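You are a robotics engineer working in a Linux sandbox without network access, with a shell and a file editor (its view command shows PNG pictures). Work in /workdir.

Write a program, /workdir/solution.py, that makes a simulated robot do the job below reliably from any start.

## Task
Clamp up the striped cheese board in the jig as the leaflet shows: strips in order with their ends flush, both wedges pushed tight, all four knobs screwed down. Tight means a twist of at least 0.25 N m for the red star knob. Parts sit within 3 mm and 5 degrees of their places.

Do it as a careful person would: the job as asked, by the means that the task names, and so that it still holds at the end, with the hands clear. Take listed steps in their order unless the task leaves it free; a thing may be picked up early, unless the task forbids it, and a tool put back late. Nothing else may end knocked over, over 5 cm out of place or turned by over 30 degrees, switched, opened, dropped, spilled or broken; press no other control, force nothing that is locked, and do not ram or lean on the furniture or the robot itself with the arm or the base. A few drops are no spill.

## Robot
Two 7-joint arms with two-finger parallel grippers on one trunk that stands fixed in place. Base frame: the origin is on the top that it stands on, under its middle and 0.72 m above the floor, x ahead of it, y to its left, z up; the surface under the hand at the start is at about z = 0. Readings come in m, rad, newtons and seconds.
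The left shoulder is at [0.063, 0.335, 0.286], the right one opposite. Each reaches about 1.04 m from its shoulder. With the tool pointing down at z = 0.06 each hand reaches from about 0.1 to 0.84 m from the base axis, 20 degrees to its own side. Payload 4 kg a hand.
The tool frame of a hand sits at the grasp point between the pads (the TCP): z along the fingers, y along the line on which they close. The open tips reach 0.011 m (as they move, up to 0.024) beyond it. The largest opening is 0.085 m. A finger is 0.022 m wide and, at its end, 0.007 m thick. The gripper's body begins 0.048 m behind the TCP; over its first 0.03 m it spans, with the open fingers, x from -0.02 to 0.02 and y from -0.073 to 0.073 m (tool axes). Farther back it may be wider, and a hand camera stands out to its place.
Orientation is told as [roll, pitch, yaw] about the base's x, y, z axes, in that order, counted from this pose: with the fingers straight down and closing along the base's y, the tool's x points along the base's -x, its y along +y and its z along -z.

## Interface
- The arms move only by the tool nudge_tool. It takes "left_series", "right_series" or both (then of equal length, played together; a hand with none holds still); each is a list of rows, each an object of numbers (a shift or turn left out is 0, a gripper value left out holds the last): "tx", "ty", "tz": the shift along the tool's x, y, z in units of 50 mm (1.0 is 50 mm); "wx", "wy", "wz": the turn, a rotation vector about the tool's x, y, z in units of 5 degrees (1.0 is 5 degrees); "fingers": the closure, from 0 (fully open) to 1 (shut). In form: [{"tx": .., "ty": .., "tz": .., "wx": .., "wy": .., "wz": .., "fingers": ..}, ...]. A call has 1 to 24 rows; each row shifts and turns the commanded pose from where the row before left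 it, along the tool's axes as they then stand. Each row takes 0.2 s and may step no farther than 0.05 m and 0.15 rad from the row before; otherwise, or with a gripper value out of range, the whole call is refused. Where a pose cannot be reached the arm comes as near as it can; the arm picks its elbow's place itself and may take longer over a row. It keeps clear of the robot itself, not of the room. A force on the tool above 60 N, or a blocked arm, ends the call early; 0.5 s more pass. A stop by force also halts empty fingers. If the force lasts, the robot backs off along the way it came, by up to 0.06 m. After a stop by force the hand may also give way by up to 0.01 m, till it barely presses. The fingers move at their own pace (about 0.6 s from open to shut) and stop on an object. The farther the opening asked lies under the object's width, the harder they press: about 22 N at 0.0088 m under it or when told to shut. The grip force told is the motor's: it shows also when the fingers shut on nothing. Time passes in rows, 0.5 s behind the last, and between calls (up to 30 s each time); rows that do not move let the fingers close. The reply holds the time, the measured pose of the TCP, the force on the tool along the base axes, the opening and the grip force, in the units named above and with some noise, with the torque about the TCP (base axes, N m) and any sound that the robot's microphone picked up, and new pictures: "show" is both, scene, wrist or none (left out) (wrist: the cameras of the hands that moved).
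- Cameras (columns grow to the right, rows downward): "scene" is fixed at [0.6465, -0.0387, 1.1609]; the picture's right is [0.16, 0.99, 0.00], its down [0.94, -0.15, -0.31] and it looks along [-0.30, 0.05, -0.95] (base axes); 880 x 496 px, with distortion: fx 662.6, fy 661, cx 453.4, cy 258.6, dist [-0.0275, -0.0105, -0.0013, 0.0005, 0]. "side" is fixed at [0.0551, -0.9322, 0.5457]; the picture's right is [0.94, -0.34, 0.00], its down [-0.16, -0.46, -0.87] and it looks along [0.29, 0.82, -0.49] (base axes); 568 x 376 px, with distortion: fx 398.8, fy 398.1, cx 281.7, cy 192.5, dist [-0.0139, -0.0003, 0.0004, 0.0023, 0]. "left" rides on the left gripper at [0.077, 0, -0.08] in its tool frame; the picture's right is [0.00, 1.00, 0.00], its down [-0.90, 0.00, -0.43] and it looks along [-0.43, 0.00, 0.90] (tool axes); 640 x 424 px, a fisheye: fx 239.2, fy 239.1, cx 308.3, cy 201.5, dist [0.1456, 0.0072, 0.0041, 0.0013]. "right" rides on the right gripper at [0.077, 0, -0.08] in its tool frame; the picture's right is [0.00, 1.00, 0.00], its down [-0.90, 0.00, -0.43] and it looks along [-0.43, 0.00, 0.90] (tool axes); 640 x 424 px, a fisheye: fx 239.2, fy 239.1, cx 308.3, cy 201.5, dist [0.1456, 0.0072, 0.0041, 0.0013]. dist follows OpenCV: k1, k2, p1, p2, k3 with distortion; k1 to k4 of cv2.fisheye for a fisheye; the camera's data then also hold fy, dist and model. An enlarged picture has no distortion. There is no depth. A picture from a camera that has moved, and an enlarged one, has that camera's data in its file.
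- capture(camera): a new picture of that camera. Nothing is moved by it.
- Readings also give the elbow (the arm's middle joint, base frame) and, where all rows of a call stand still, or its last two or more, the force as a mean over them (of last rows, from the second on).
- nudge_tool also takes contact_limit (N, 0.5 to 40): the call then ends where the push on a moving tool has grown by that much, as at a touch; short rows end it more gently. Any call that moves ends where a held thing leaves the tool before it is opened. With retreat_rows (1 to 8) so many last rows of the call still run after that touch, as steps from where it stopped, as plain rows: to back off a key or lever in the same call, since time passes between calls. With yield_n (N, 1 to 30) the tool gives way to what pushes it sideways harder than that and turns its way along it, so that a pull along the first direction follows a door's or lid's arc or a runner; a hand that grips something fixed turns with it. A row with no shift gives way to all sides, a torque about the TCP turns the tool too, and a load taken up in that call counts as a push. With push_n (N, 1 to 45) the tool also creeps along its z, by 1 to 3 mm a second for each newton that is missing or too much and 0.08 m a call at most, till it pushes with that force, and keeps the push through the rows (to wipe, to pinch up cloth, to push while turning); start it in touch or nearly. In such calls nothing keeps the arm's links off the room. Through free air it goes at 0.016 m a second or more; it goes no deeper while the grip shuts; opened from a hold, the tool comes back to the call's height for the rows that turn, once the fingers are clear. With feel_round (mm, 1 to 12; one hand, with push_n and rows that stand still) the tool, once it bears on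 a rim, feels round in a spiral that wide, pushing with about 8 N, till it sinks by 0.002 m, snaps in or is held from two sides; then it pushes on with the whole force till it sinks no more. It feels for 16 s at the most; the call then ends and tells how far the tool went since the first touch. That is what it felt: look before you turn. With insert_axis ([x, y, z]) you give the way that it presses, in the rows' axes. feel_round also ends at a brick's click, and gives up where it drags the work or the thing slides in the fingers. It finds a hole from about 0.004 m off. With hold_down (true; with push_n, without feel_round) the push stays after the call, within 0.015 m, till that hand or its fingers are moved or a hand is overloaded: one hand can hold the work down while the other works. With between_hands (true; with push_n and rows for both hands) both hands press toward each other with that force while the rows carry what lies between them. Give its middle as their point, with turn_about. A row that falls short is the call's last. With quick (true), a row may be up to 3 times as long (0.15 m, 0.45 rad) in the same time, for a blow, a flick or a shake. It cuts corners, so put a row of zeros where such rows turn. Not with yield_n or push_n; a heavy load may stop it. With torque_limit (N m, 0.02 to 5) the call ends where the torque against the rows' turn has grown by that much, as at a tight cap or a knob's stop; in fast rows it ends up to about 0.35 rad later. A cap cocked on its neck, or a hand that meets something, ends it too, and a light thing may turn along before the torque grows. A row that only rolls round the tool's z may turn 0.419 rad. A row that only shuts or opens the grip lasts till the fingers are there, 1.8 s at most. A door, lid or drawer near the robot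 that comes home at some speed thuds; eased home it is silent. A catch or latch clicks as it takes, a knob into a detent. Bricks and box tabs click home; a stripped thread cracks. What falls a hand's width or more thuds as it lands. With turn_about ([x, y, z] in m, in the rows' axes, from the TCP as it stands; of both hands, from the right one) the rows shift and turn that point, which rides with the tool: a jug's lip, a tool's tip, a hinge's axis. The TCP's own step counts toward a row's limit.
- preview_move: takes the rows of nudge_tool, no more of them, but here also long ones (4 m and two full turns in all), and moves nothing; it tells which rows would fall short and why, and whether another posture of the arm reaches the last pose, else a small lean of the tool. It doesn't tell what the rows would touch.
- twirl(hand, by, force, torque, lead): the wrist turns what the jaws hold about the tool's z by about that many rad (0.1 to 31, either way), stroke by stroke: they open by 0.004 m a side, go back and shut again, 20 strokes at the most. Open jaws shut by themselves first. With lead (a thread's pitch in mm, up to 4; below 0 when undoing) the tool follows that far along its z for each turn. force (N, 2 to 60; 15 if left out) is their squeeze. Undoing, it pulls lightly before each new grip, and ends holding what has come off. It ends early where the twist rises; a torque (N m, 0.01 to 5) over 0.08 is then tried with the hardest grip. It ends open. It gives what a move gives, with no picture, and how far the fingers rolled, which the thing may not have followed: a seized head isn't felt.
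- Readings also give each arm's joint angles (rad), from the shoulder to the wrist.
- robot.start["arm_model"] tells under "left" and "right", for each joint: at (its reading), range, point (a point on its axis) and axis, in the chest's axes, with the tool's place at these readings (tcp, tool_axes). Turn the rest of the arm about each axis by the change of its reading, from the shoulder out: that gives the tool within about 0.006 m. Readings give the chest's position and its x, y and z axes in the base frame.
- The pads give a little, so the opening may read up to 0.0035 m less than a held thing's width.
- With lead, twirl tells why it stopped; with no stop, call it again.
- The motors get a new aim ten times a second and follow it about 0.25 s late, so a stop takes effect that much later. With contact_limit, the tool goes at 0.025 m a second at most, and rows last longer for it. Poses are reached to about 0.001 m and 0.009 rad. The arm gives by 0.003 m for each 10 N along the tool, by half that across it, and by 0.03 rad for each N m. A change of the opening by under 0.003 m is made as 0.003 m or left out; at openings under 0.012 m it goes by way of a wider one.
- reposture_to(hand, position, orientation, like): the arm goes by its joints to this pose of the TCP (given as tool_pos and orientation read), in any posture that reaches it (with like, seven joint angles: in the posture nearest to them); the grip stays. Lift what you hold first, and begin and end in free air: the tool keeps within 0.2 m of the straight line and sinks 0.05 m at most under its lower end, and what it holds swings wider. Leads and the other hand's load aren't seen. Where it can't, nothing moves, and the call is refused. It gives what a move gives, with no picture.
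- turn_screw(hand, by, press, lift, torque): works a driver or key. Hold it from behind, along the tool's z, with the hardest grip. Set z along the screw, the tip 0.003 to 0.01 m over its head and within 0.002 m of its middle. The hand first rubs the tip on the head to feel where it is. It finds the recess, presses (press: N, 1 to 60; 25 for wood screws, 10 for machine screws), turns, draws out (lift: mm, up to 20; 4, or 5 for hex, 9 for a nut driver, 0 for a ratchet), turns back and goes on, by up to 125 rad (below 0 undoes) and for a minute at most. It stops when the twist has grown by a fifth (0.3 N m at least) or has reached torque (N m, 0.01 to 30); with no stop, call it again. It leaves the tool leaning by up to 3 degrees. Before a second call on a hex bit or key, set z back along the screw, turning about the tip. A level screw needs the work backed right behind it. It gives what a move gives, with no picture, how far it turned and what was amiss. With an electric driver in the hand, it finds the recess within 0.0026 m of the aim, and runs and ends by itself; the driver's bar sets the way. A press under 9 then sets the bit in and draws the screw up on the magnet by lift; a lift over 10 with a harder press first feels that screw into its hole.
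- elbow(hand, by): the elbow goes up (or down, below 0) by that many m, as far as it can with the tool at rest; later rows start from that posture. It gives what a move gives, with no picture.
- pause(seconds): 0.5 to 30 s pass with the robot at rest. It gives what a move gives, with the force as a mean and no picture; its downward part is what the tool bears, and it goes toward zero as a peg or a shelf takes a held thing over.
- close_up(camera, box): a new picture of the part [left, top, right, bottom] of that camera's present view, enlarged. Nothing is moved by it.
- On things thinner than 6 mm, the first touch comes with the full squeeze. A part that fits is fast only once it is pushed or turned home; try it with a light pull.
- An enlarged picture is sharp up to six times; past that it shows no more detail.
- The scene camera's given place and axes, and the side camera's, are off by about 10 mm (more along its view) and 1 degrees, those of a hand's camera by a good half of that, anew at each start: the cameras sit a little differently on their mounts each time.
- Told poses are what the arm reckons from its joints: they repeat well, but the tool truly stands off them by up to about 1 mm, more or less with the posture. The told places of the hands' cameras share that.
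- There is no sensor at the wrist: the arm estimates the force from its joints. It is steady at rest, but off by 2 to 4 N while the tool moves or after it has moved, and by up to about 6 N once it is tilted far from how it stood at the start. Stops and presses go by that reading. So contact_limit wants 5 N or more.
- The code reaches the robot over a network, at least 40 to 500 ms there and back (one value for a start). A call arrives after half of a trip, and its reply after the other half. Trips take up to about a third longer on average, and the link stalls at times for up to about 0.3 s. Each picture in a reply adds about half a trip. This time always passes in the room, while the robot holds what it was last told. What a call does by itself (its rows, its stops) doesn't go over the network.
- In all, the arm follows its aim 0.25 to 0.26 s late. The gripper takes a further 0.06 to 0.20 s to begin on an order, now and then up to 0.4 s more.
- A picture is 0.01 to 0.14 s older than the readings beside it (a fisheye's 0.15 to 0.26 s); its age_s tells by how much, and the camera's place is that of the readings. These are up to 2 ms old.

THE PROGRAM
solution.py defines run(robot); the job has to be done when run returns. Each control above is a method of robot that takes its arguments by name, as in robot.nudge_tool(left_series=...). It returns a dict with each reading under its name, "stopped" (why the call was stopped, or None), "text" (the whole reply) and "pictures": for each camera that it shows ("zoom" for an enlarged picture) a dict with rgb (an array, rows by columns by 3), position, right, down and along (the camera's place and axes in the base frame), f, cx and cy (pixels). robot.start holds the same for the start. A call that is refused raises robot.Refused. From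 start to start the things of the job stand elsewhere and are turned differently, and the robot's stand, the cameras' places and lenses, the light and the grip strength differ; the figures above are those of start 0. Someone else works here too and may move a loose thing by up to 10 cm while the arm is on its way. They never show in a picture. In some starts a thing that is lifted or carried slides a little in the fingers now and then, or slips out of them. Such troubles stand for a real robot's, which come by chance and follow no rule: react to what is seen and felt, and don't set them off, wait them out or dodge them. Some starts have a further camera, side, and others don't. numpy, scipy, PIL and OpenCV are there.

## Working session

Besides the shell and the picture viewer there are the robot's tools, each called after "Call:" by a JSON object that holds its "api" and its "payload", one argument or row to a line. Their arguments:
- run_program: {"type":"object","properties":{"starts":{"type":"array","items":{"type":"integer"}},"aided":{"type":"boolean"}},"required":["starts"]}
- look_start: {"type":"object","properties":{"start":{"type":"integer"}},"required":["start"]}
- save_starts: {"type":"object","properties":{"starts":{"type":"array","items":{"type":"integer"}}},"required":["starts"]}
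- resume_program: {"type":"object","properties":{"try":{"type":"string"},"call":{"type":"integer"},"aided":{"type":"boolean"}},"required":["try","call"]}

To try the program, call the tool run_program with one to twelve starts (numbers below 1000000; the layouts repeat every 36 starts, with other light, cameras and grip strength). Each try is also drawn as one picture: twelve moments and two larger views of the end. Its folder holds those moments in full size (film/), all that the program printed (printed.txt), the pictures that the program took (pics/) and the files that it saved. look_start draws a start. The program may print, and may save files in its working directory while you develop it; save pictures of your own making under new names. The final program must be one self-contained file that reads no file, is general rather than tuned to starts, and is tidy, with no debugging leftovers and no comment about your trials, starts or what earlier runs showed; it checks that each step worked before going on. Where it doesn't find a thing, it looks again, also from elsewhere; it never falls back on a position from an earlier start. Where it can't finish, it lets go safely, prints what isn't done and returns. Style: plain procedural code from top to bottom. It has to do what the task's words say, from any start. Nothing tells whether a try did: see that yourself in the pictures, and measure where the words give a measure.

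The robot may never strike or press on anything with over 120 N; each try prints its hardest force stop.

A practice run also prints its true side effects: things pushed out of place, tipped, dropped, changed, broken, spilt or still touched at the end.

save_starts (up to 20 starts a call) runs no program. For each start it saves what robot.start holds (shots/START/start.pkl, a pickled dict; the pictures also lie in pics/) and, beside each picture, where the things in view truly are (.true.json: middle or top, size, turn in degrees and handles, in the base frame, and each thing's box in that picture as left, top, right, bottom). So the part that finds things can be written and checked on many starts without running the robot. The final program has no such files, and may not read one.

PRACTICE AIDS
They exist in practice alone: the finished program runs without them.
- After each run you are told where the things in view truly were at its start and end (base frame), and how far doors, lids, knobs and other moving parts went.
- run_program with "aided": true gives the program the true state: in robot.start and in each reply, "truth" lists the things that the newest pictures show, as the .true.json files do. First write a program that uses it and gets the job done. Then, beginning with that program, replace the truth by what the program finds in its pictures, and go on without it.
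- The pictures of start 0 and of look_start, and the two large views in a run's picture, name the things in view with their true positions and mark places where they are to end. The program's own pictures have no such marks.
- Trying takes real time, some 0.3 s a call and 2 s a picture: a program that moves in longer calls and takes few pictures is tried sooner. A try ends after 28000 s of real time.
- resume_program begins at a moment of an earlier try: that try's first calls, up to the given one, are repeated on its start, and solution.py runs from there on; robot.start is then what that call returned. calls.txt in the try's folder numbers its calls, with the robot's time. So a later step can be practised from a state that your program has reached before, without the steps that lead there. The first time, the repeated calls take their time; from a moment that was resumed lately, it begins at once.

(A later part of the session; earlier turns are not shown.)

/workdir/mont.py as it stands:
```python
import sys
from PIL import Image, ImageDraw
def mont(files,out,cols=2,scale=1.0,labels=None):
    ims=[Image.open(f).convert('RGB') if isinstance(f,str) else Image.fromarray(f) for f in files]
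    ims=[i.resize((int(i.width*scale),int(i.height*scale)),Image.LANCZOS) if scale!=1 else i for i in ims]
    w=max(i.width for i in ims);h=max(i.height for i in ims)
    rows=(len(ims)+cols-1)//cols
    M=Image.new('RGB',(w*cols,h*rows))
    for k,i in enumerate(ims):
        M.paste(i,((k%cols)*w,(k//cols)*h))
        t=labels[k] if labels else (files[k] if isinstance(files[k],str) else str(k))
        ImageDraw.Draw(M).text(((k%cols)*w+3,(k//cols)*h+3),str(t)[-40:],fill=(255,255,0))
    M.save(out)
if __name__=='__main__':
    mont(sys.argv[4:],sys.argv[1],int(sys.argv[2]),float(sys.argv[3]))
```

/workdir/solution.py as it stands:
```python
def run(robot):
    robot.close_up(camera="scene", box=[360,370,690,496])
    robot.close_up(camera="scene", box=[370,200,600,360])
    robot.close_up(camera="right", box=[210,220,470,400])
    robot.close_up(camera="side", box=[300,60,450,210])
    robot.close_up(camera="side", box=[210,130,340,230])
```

View /workdir/v/a.png

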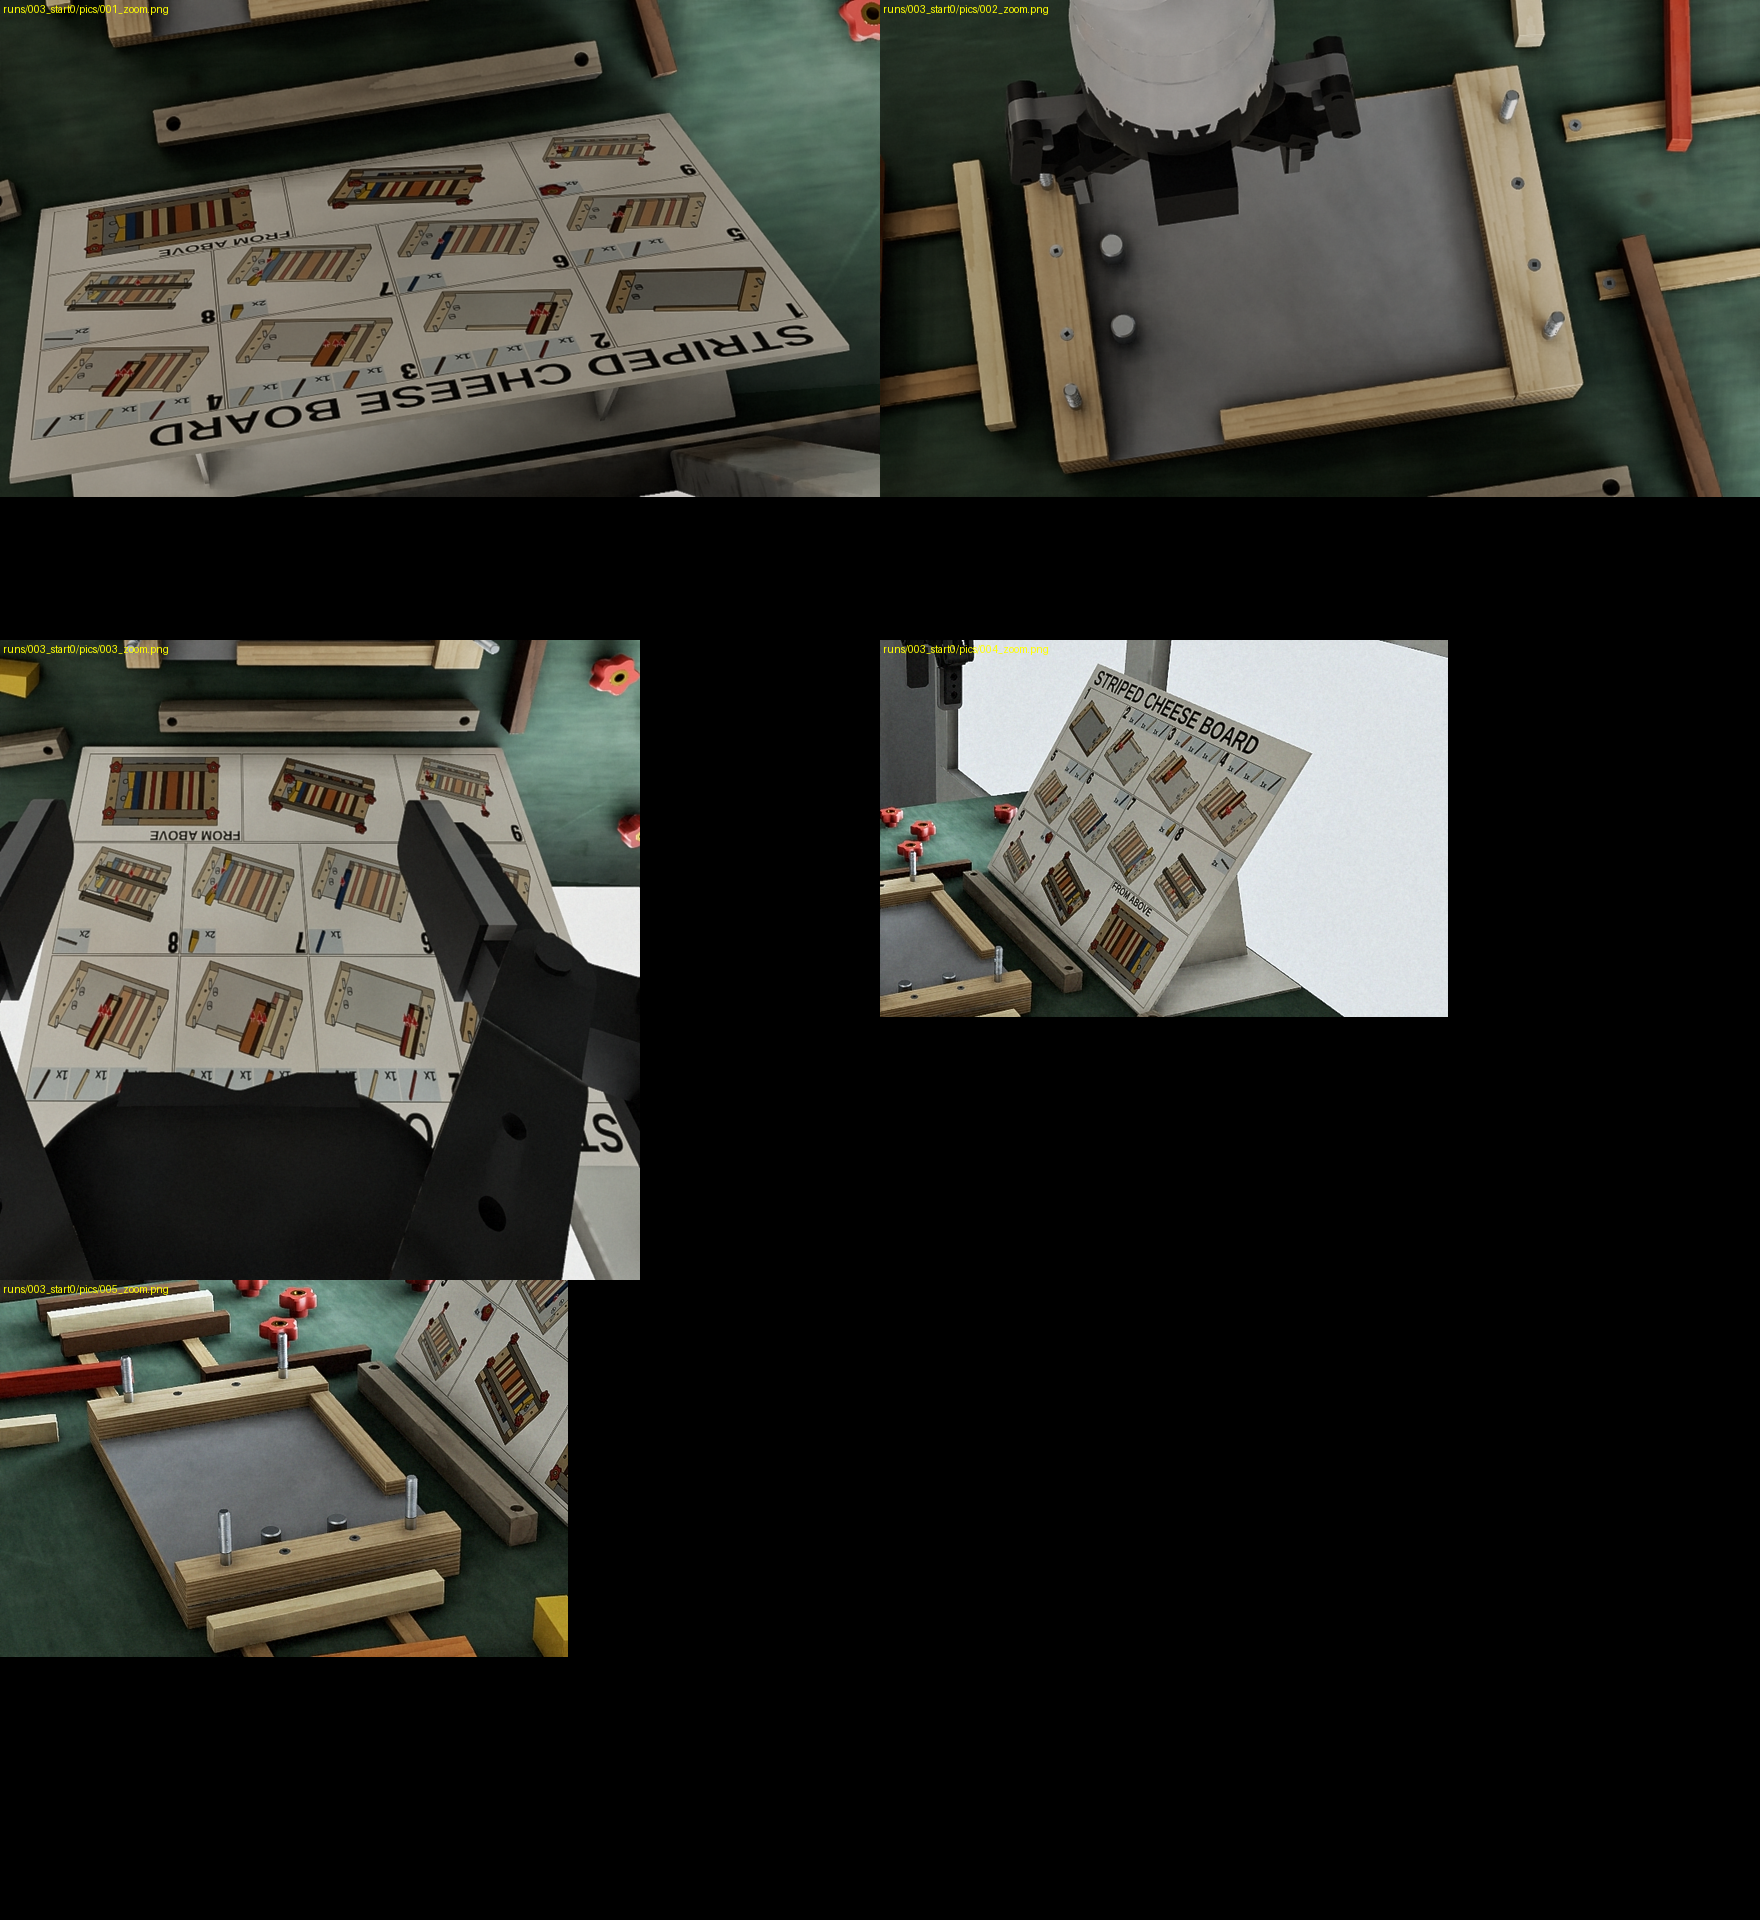

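```bash
cd /workdir; cat > base.py <<'E'
import numpy as np, cv2
from scipy.spatial.transform import Rotation as Rot
R0=np.diag([-1.,1.,-1.])
def rot_of(rpy): return Rot.from_euler('xyz',rpy).as_matrix()@R0
class B:
    def __init__(s,robot):
        s.robot=robot; s.last=robot.start
    def pose(s,h):
        return np.array(s.last[h+'_tool_pos']),rot_of(s.last[h+'_orientation'])
    def rows(s,h,p,R,fingers=None,step=0.045,turn=0.14):
        p0,Ra=s.pose(h)
        rv=Rot.from_matrix(Ra.T@R).as_rotvec()
        n=int(max(1,np.ceil(np.linalg.norm(p-p0)/step),np.ceil(np.linalg.norm(rv)/turn)))
        rows=[];Rc=Ra
        for i in range(n):
            d=Rc.T@(p-p0)/n/0.05; w=rv/n/np.radians(5)
            r=dict(tx=d[0],ty=d[1],tz=d[2],wx=w[0],wy=w[1],wz=w[2])
            if fingers is not None:r['fingers']=fingers
            rows.append({k:float(v) for k,v in r.items()});Rc=Rc@Rot.from_rotvec(rv/n).as_matrix()
        return rows
    def go(s,h,p,rpy,fingers=None,**kw):
        rows=s.rows(h,np.array(p,float),rot_of(rpy),fingers)
        for i in range(0,len(rows),24):
            s.last=s.robot.nudge_tool(**{h+'_series':rows[i:i+24]},**kw)
        return s.last
    def zoom_at(s,h,pt,half):
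        pic=s.robot.capture(camera=h)['pictures'][h]
E
cat base.py > solution.py; cat >> solution.py <<'E'
def run(robot):
    b=B(robot)
    r=b.go('right',[0.45,0.03,0.30],[0,-0.9,0],show='wrist')
    print(r['text'])
    for (x,y) in [(200,60),(280,60),(360,60),(200,130),(280,130),(360,130)]:
        robot.close_up(camera='right',box=[x-10,y-20,x+90,y+80])
    r=b.go('right',[0.40,0.03,0.20],[0,-1.0,0],show='wrist')
    r=b.go('right',[0.35,0.03,0.20],[0,0.44,0],show='wrist')
    print(r['text'])
    robot.close_up(camera='right',box=[150,50,470,370])
    print(r.get('truth'))
E
```

```text
(no output)
```

Call:
{"api": "run_program", "payload": {
  "starts": [0],
  "aided": true
}}

```text
start 0: the program ran to its end; ended at 7 s after 10 calls; force stops 0; side effects: none; picture: runs/004_start0/film.png
truly, at the start (base frame, m): walnut strip middle [0.343, 0.345, 0.016], turned -90.0 degrees; maple strip middle [0.336, -0.162, 0.016], turned -89.0 degrees; padauk strip middle [0.231, 0.276, 0.013], turned -102.0 degrees; maple strip middle [0.318, -0.379, 0.016], turned -91.0 degrees; walnut strip middle [0.339, 0.436, 0.016], turned -91.0 degrees; cherry strip middle [0.32, -0.238, 0.016], turned -97.0 degrees; walnut strip middle [0.441, 0.225, 0.013], turned 95.0 degrees; maple strip middle [0.342, 0.4, 0.016], turned -90.0 degrees; padauk strip middle [0.254, -0.343, 0.014], turned -86.0 degrees; maple strip middle [0.147, 0.195, 0.01], turned -97.0 degrees; walnut strip middle [0.28, -0.489, 0.01], turned 104.0 degrees; pressure bar middle [0.333, -0.43, 0.015], turned -90.0 degrees; yellow wedge middle [0.465, -0.327, 0.016], turned 14.0 degrees; clamping caul middle [0.505, 0.04, 0.012], turned -90.0 degrees; yellow wedge middle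 [0.462, -0.246, 0.016], turned 168.0 degrees; clamping caul middle [0.56, -0.351, 0.012], turned -80.0 degrees
truly, at the end (base frame, m): walnut strip middle [0.343, 0.345, 0.016], turned -90.0 degrees; maple strip middle [0.336, -0.162, 0.016], turned -89.0 degrees; padauk strip middle [0.231, 0.276, 0.013], turned -102.0 degrees; maple strip middle [0.318, -0.379, 0.016], turned -91.0 degrees; walnut strip middle [0.339, 0.436, 0.016], turned -91.0 degrees; cherry strip middle [0.32, -0.238, 0.016], turned -97.0 degrees; walnut strip middle [0.441, 0.225, 0.013], turned 95.0 degrees; maple strip middle [0.342, 0.4, 0.016], turned -90.0 degrees; padauk strip middle [0.254, -0.343, 0.014], turned -86.0 degrees; maple strip middle [0.147, 0.195, 0.01], turned -97.0 degrees; walnut strip middle [0.28, -0.489, 0.01], turned 104.0 degrees; pressure bar middle [0.333, -0.43, 0.015], turned -90.0 degrees; yellow wedge middle [0.465, -0.327, 0.016], turned 14.0 degrees; clamping caul middle [0.505, 0.04, 0.012], turned -90.0 degrees; yellow wedge middle [0.462, -0.246, 0.016], turned 168.0 degrees; clamping caul middle [0.56, -0.351, 0.012], turned -80.0 degrees
1.456, 2.344]
right_elbow: [0.3049, -0.202, 0.603]
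right joints allow a turn about the tool's z of: [6.109, -1.571]
chest position: [0.0, 0.0, 0.2856]
chest axes: [[1.0, 0.0, 0.0], [0.0, 1.0, 0.0], [0.0, 0.0, 1.0]]
[{'name': 'walnut strip', 'centre': [0.343, 0.345, 0.016], 'size': [0.014, 0.16, 0.019], 'yaw': -90.0, 'tilt': 0, 'foot_top_z': [0.006, 0.025]}, {'name': 'maple strip', 'centre': [0.336, -0.162, 0.016], 'size': [0.016, 0.16, 0.019], 'yaw': -89.0, 'tilt': 0, 'foot_top_z': [0.006, 0.025]}, {'name': 'padauk strip', 'centre': [0.231, 0.276, 0.013], 'size': [0.012, 0.16, 0.019], 'yaw': -102.0, 'tilt': 3, 'foot_top_z': [0.0, 0.027]}, {'name': 'maple strip', 'centre': [0.318, -0.379, 0.016], 'size': [0.016, 0.16, 0.019], 'yaw': -91.0, 'tilt': 0, 'foot_top_z': [0.006, 0.025]}, {'name': 'walnut strip', 'centre': [0.339, 0.436, 0.016], 'size': [0.014, 0.16, 0.019], 'yaw': -91.0, 'tilt': 0, 'foot_top_z': [0.006, 0.025]}, {'name': 'cherry strip', 'centre': [0.32, -0.238, 0.016], 'size': [0.03, 0.16, 0.019], 'yaw': -97.0, 'tilt': 0, 'foot_top_z': [0.006, 0.025]}, {'name': 'walnut strip', 'centre': [0.441, 0.225, 0.013], 'size': [0.014, 0.16, 0.019], 'yaw': 95.0, 'tilt': 3, 'foot_top_z': [0.0, 0.026]}, {'name': 'maple strip', 'centre': [0.342, 0.4, 0.016], 'size': [0.016, 0.16, 0.019], 'yaw': -90.0, 'tilt': 0, 'foot_top_z': [0.006, 0.025]}, {'name': 'padauk strip', 'centre': [0.254, -0.343, 0.014], 'size': [0.012, 0.16, 0.019], 'yaw': -86.0, 'tilt': 3, 'foot_top_z': [0.0, 0.029]}, {'name': 'maple strip', 'centre': [0.147, 0.195, 0.01], 'size': [0.016, 0.16, 0.019], 'yaw': -97.0, 'tilt': 0, 'foot_top_z': [0.0, 0.019]}, {'name': 'walnut strip', 'centre': [0.28, -0.489, 0.01], 'size': [0.014, 0.16, 0.019], 'yaw': 104.0, 'tilt': 0, 'foot_top_z': [0.0, 0.019]}, {'name': 'pressure bar', 'centre': [0.333, -0.43, 0.015], 'size': [0.018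, 0.16, 0.018], 'yaw': -90.0, 'tilt': 0, 'foot_top_z': [0.006, 0.024]}, {'name': 'yellow wedge', 'centre': [0.465, -0.327, 0.016], 'size': [0.021, 0.05, 0.032], 'yaw': 14.0, 'tilt': 0, 'foot_top_z': [0.0, 0.032]}, {'name': 'clamping caul', 'centre': [0.505, 0.04, 0.012], 'size': [0.296, 0.022, 0.024], 'yaw': -90.0, 'tilt': 0, 'foot_top_z': [0.0, 0.024]}, {'name': 'yellow wedge', 'centre': [0.462, -0.246, 0.016], 'size': [0.021, 0.05, 0.032], 'yaw': 168.0, 'tilt': 0, 'foot_top_z': [0.0, 0.032]}, {'name': 'clamping caul', 'centre': [0.56, -0.351, 0.012], 'size': [0.296, 0.022, 0.024], 'yaw': -80.0, 'tilt': 0, 'foot_top_z': [0.0, 0.024]}]
```

```bash
cd /workdir; head -40 runs/004_start0/printed.txt | cut -c1-300; ls runs/004_start0/pics; python3 mont.py v/a.png 3 1 runs/004_start0/pics/00[1-9]*.png
```

```text
time_s: 2.0
left_tool_pos: [0.4787, 0.4053, 0.3328]
left_orientation: [0.002, 0.0, 0.0]
left_contact_force: [0.1, 0.0, 0.1]
left_ft_torque: [0.01, 0.01, 0.0]
left_gripper_width: 0.0853
left_gripper_force: 0.1
left_joint angles: [0.571, 0.407, 1.127, 1.475, -0.365, 1.489, -2.587]
left_elbow: [0.209, 0.2452, 0.6699]
right_tool_pos: [0.4494, 0.0299, 0.3]
right_orientation: [-0.002, -0.894, 0.002]
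right_contact_force: [0.9, 1.6, -2.8]
right_ft_torque: [-0.35, -0.38, -0.34]
right_gripper_width: 0.0853
right_gripper_force: 0.1
right_joint angles: [1.349, 0.335, 0.223, 1.887, 1.089, 0.84, 1.257]
right_elbow: [0.096, -0.1947, 0.683]
right joints allow a turn about the tool's z of: [5.411, -1.745]
chest position: [0.0, 0.0, 0.2856]
chest axes: [[1.0, 0.0, 0.0], [0.0, 1.0, 0.0], [0.0, 0.0, 1.0]]
time_s: 7.1
left_tool_pos: [0.4787, 0.4052, 0.3329]
left_orientation: [0.0, -0.002, 0.0]
left_contact_force: [0.1, 0.0, 0.0]
left_ft_torque: [0.01, 0.02, 0.0]
left_gripper_width: 0.0853
left_gripper_force: 0.1
left_joint angles: [0.571, 0.405, 1.127, 1.477, -0.365, 1.487, -2.587]
left_elbow: [0.209, 0.2452, 0.6699]
right_tool_pos: [0.3498, 0.0297, 0.2003]
right_orientation: [0.009, 0.44, 0.009]
right_contact_force: [-1.3, 0.1, -0.2]
right_ft_torque: [0.12, -0.18, -0.21]
right_gripper_width: 0.0853
right_gripper_force: 0.0
right_joint angles: [0.503, 0.724, -0.374, 1.3, -0.077, 1.456, 2.344]
right_elbow: [0.3049, -0.202, 0.603]
right joints allow a turn about the tool's z of: [6.109, -1.571]
chest position: [0.0, 0.0, 0.2856]
chest axes: [[1.0, 0.0, 0.0], [0.0, 1.0, 0.0], [0.0, 0.0, 1.0]]
000_left.json
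000_left.png
000_right.json
000_right.png
000_scene.json
000_scene.png
000_side.json
000_side.png
001_right.json
001_right.png
002_zoom.json
002_zoom.png
003_zoom.json
003_zoom.png
004_zoom.json
004_zoom.png
005_zoom.json
005_zoom.png
006_zoom.json
006_zoom.png
007_zoom.json
007_zoom.png
008_right.json
008_right.png
009_right.json
009_right.png
011_zoom.json
011_zoom.png
```

View /workdir/v/a.png

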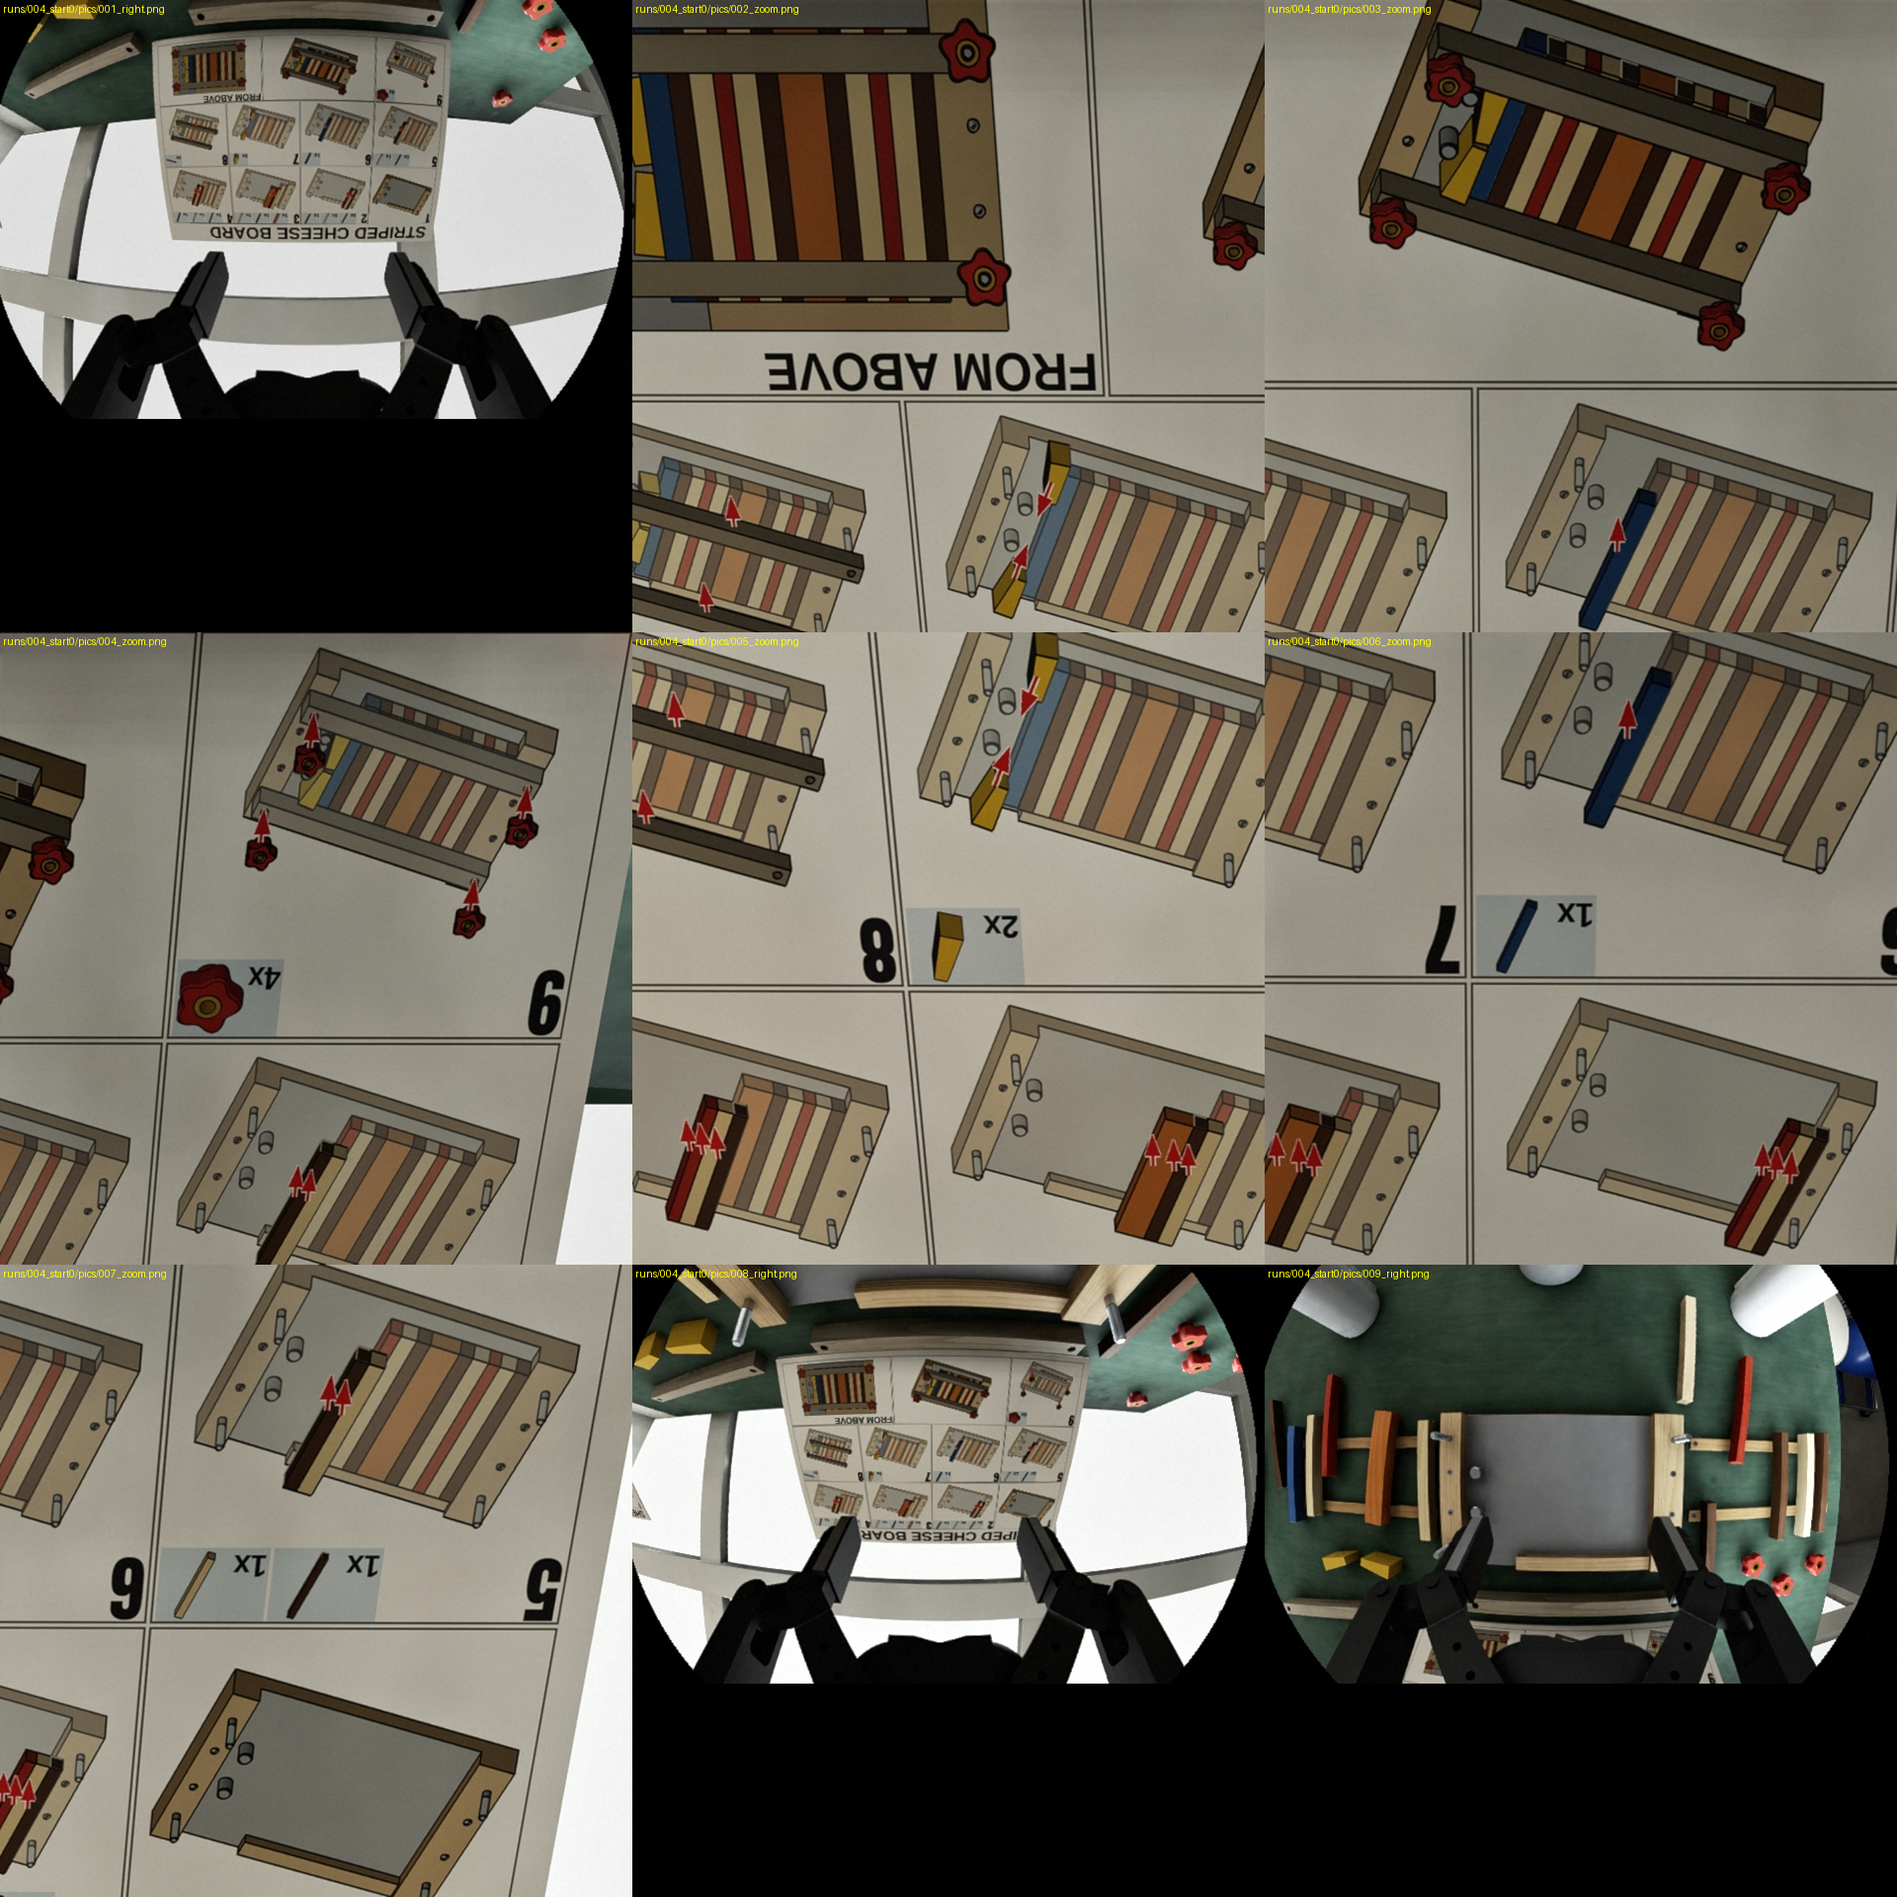

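```bash
cd /workdir; cat > tr.py <<'E'
import json,glob,pickle,numpy as np
def truth(s):
    T={}
    for f in glob.glob(f'shots/{s}/pics/*.true.json'):
        for t in json.load(open(f))['things']:
            T[(t['name'],tuple(t.get('centre',t.get('top',[]))))]=t
    return list(T.values())
def start(s): return pickle.load(open(f'shots/{s}/start.pkl','rb'))
E
python3 -c "
from tr import *
import collections
for s in range(36):
    T=truth(s);d=start(s)
    c=collections.Counter(t['name'] for t in T)
    print(s,len(T),d['left_tool_pos'],d['right_tool_pos'],d['left_orientation'][2],d['right_orientation'][2],d['chest position'][2],list(d['pictures']),d['pictures']['scene']['position'],d['pictures']['scene']['rgb'].shape[:2],d['pictures']['scene']['f'],d['pictures']['right']['f'],d['pictures']['right']['rgb'].shape[:2], [ (t['name'],t['tilt']) for t in T if t['tilt']>5])
names=collections.defaultdict(set)
for s in range(36):
    for t in truth(s): names[t['name']].add(tuple(t['size']))
print(names)
"
cat > plot_layout.py <<'E'
from tr import *
import cv2,sys
col={'walnut strip':(90,50,30),'maple strip':(240,220,170),'padauk strip':(200,40,30),'cherry strip':(220,120,40),'pressure bar':(40,80,220),'yellow wedge':(240,220,0),'clamping caul':(150,150,130)}
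ims=[]
for s in range(36):
    im=np.zeros((230,480,3),np.uint8)+np.uint8([30,70,50])
    P=lambda x,y:(int(220-y*330),int(245-x*330))
    for t in truth(s):
        c=t['centre'];a=np.radians(t['yaw']);u=np.array([np.cos(a),np.sin(a)]);v=np.array([-u[1],u[0]])
        pts=[P(*(np.array(c[:2])+i*u*t['size'][0]/2+j*v*t['size'][1]/2)) for i,j in((1,1),(1,-1),(-1,-1),(-1,1))]
        cv2.fillPoly(im,[np.array(pts)],col.get(t['name'],(255,0,255)))
    cv2.putText(im,str(s),(5,20),0,0.6,(255,255,255));cv2.rectangle(im,(0,0),(479,229),(0,0,0))
    for y in(.33,-.33): cv2.circle(im,P(.06,y),15,(255,255,255))
    ims.append(im)
from mont import mont
mont(ims,'v/a.png',4,labels=['']*36)
E
python3 plot_layout.py
```

```text
0 16 [0.4787, 0.4052, 0.3329] [0.3739, -0.0389, 0.3239] 0.0 0.0 0.2856 ['scene', 'right', 'left', 'side'] [ 0.6465 -0.0387  1.1609] (496, 880) 662.6 239.2 (424, 640) []
1 16 [0.4395, 0.3203, 0.3382] [0.4534, -0.0776, 0.3114] 0.002 -0.002 0.2859 ['scene', 'right', 'left', 'side'] [ 0.4214 -0.3034  1.5057] (496, 880) 538.2 239.2 (424, 640) [('walnut strip', 90), ('pressure bar', 12)]
2 16 [0.4571, 0.2941, 0.2721] [0.3645, -0.0929, 0.3774] 0.002 0.0 0.2858 ['scene', 'right', 'left', 'side'] [ 0.5189 -0.1702  1.2129] (496, 880) 523.0 239.2 (424, 640) []
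3 16 [0.5439, 0.3634, 0.2767] [0.3677, -0.0794, 0.3694] 0.0 0.0 0.2857 ['scene', 'right', 'left', 'side'] [ 0.599  -0.2541  1.5547] (496, 880) 672.6 239.2 (424, 640) []
4 16 [0.3407, 0.1574, 0.3717] [0.3523, -0.1312, 0.3747] 0.0 0.0 0.2857 ['scene', 'right', 'left', 'side'] [0.5341 0.3325 1.153 ] (496, 880) 486.4 239.2 (424, 640) [('pressure bar', 25)]
5 16 [0.4732, 0.2673, 0.3645] [0.3674, -0.0803, 0.3392] 0.0 0.0 0.2859 ['scene', 'right', 'left', 'side'] [ 0.5114 -0.2382  1.2005] (496, 880) 438.6 239.2 (424, 640) []
6 16 [0.414, 0.3523, 0.3511] [0.4442, -0.1189, 0.2805] 0.0 0.0 0.2859 ['scene', 'right', 'left', 'side'] [-0.0957  0.0131  1.1648] (496, 880) 672.6 239.2 (424, 640) []
7 16 [0.4699, 0.273, 0.3613] [0.3556, -0.1221, 0.3622] 0.0 0.0 0.2857 ['scene', 'right', 'left', 'side'] [0.0569 0.1346 1.1857] (496, 880) 562.5 239.2 (424, 640) [('walnut strip', 90)]
8 16 [0.5427, 0.4252, 0.3209] [0.3738, -0.0411, 0.2808] 0.0 0.0 0.2858 ['scene', 'right', 'left', 'side'] [0.6359 0.1391 1.1672] (496, 880) 514.7 239.2 (424, 640) []
9 16 [0.3864, 0.249, 0.3682] [0.443, -0.1206, 0.3377] 0.0 -0.003 0.2857 ['scene', 'right', 'left', 'side'] [0.0432 0.1709 1.1377] (496, 880) 672.6 239.2 (424, 640) []
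10 16 [0.4683, 0.4471, 0.3624] [0.3739, -0.0359, 0.2869] 0.0 0.0 0.2859 ['scene', 'right', 'left', 'side'] [ 0.5818 -0.2155  1.521 ] (496, 880) 602.7 239.2 (424, 640) []
11 16 [0.4658, 0.4028, 0.3455] [0.3721, -0.0535, 0.3202] 0.0 0.002 0.2858 ['scene', 'right', 'left', 'side'] [ 0.6033 -0.1406  1.1862] (496, 880) 498.1 239.2 (424, 640) [('walnut strip', 90)]
12 16 [0.2064, 0.7816, 0.279] [0.3733, 0.0438, 0.309] -0.002 -0.002 0.2859 ['scene', 'right', 'left', 'side'] [-0.0061  0.452   1.1432] (496, 880) 495.8 239.2 (424, 640) []
13 16 [0.4891, 0.3918, 0.3508] [0.3742, -0.0394, 0.3145] 0.004 0.0 0.2859 ['scene', 'right', 'left', 'side'] [ 0.5526 -0.4675  1.4415] (496, 880) 581.9 239.2 (424, 640) []
14 16 [0.3442, 0.3043, 0.371] [0.376, -0.0248, 0.3766] 0.0 0.0 0.2859 ['scene', 'right', 'left', 'side'] [0.6617 0.1411 1.14  ] (496, 880) 643.0 239.2 (424, 640) []
15 16 [0.4868, 0.3679, 0.2925] [0.3761, -0.0064, 0.3688] 0.0 0.0 0.2858 ['scene', 'right', 'left', 'side'] [ 0.4585 -0.0434  1.1791] (496, 880) 616.4 239.2 (424, 640) []
16 16 [0.4803, 0.4196, 0.2937] [0.376, -0.0172, 0.3038] 0.0 0.0 0.286 ['scene', 'right', 'left', 'side'] [ 0.5522 -0.046   1.2023] (496, 880) 640.7 239.2 (424, 640) [('walnut strip', 90)]
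17 16 [0.4074, 0.2142, 0.2765] [0.3602, -0.1083, 0.377] -0.002 0.0 0.2858 ['scene', 'right', 'left', 'side'] [-0.042  -0.0549  1.1227] (496, 880) 672.6 239.2 (424, 640) [('walnut strip', 90), ('pressure bar', 26)]
18 16 [0.4571, 0.2935, 0.3416] [0.4567, -0.0526, 0.274] 0.002 0.0 0.2855 ['scene', 'right', 'left', 'side'] [ 0.4125 -0.187   1.2202] (496, 880) 448.6 239.2 (424, 640) []
19 16 [0.4189, 0.3467, 0.3433] [0.4555, -0.0626, 0.276] 0.002 -0.002 0.2859 ['scene', 'right', 'left', 'side'] [0.0427 0.0453 1.1876] (496, 880) 649.6 239.2 (424, 640) []
20 16 [0.4609, 0.43, 0.3443] [0.3694, -0.0722, 0.3629] 0.004 0.0 0.2858 ['scene', 'right', 'left', 'side'] [ 0.4512 -0.0246  1.2105] (496, 880) 562.5 239.2 (424, 640) [('pressure bar', 20)]
21 16 [0.4998, 0.4887, 0.3272] [0.3741, -0.0424, 0.3184] 0.0 -0.001 0.2857 ['scene', 'right', 'left', 'side'] [ 0.5894 -0.0154  1.1774] (496, 880) 550.7 239.2 (424, 640) []
22 16 [0.4584, 0.2921, 0.2752] [0.3739, -0.0403, 0.3093] 0.002 0.0 0.2858 ['scene', 'right', 'left', 'side'] [ 0.6447 -0.303   1.1481] (496, 880) 462.3 239.2 (424, 640) []
23 16 [0.3919, 0.2393, 0.3309] [0.3669, -0.082, 0.3381] 0.002 0.002 0.2861 ['scene', 'right', 'left', 'side'] [ 0.5958 -0.358   1.1161] (496, 880) 431.4 239.2 (424, 640) []
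24 16 [0.4445, 0.313, 0.2827] [0.4474, -0.1066, 0.2707] -0.002 0.0 0.2858 ['scene', 'right', 'left', 'side'] [-0.0209 -0.0547  1.1506] (496, 880) 672.6 239.2 (424, 640) []
25 16 [0.4505, 0.4437, 0.3726] [0.4512, -0.0867, 0.2931] 0.0 -0.002 0.2858 ['scene', 'right', 'left', 'side'] [ 0.5872 -0.5622  1.4966] (496, 880) 528.7 239.2 (424, 640) []
26 16 [0.4052, 0.2182, 0.3702] [0.3668, -0.0843, 0.3629] 0.0 0.0 0.286 ['scene', 'right', 'left', 'side'] [ 0.6595 -0.1867  1.1576] (496, 880) 498.8 239.2 (424, 640) [('walnut strip', 90)]
27 16 [0.3771, 0.2638, 0.3644] [0.4362, -0.1442, 0.3431] -0.002 0.0 0.2858 ['scene', 'right', 'left', 'side'] [ 0.0448 -0.1323  1.1718] (496, 880) 548.1 239.2 (424, 640) []
28 16 [0.477, 0.4079, 0.3035] [0.3731, -0.0502, 0.3179] 0.0 0.0 0.2857 ['scene', 'right', 'left', 'side'] [ 0.6295 -0.054   1.1781] (496, 880) 585.2 239.2 (424, 640) [('walnut strip', 90)]
29 16 [0.2057, 0.7813, 0.3047] [0.3707, 0.0683, 0.3782] 0.0 0.0 0.2859 ['scene', 'right', 'left', 'side'] [0.5268 0.4377 1.2187] (496, 880) 630.6 239.2 (424, 640) []
30 16 [0.4567, 0.2939, 0.283] [0.4509, -0.0905, 0.2854] 0.002 0.0 0.2858 ['scene', 'right', 'left', 'side'] [0.0117 0.1017 1.1928] (496, 880) 593.2 239.2 (424, 640) []
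31 16 [0.4265, 0.4178, 0.2721] [0.4518, -0.0844, 0.344] -0.002 0.0 0.2857 ['scene', 'right', 'left', 'side'] [0.0183 0.0173 1.1114] (496, 880) 672.6 239.2 (424, 640) []
32 16 [0.4471, 0.3078, 0.3706] [0.3732, -0.0461, 0.3011] 0.0 -0.002 0.2858 ['scene', 'right', 'left', 'side'] [ 0.5314 -0.0614  1.1919] (496, 880) 472.9 239.2 (424, 640) []
33 16 [0.4231, 0.4401, 0.3172] [0.4563, -0.0555, 0.2708] 0.002 0.004 0.2857 ['scene', 'right', 'left', 'side'] [0.0273 0.0388 1.1659] (496, 880) 645.5 239.2 (424, 640) []
34 16 [0.3818, 0.4975, 0.3236] [0.3754, 0.0086, 0.3485] 0.002 0.002 0.2859 ['scene', 'right', 'left', 'side'] [-0.1358  0.2822  1.5362] (496, 880) 596.7 239.2 (424, 640) []
35 16 [0.4084, 0.2103, 0.3259] [0.3589, -0.1127, 0.3704] -0.002 0.0 0.2857 ['scene', 'right', 'left', 'side'] [ 0.2697 -0.2675  1.2123] (496, 880) 434.4 239.2 (424, 640) []
defaultdict(<class 'set'>, {'walnut strip': {(0.014, 0.16, 0.019)}, 'maple strip': {(0.016, 0.16, 0.019)}, 'padauk strip': {(0.012, 0.16, 0.019)}, 'cherry strip': {(0.03, 0.16, 0.019)}, 'pressure bar': {(0.018, 0.16, 0.018)}, 'yellow wedge': {(0.021, 0.05, 0.032)}, 'clamping caul': {(0.296, 0.022, 0.024)}})
```

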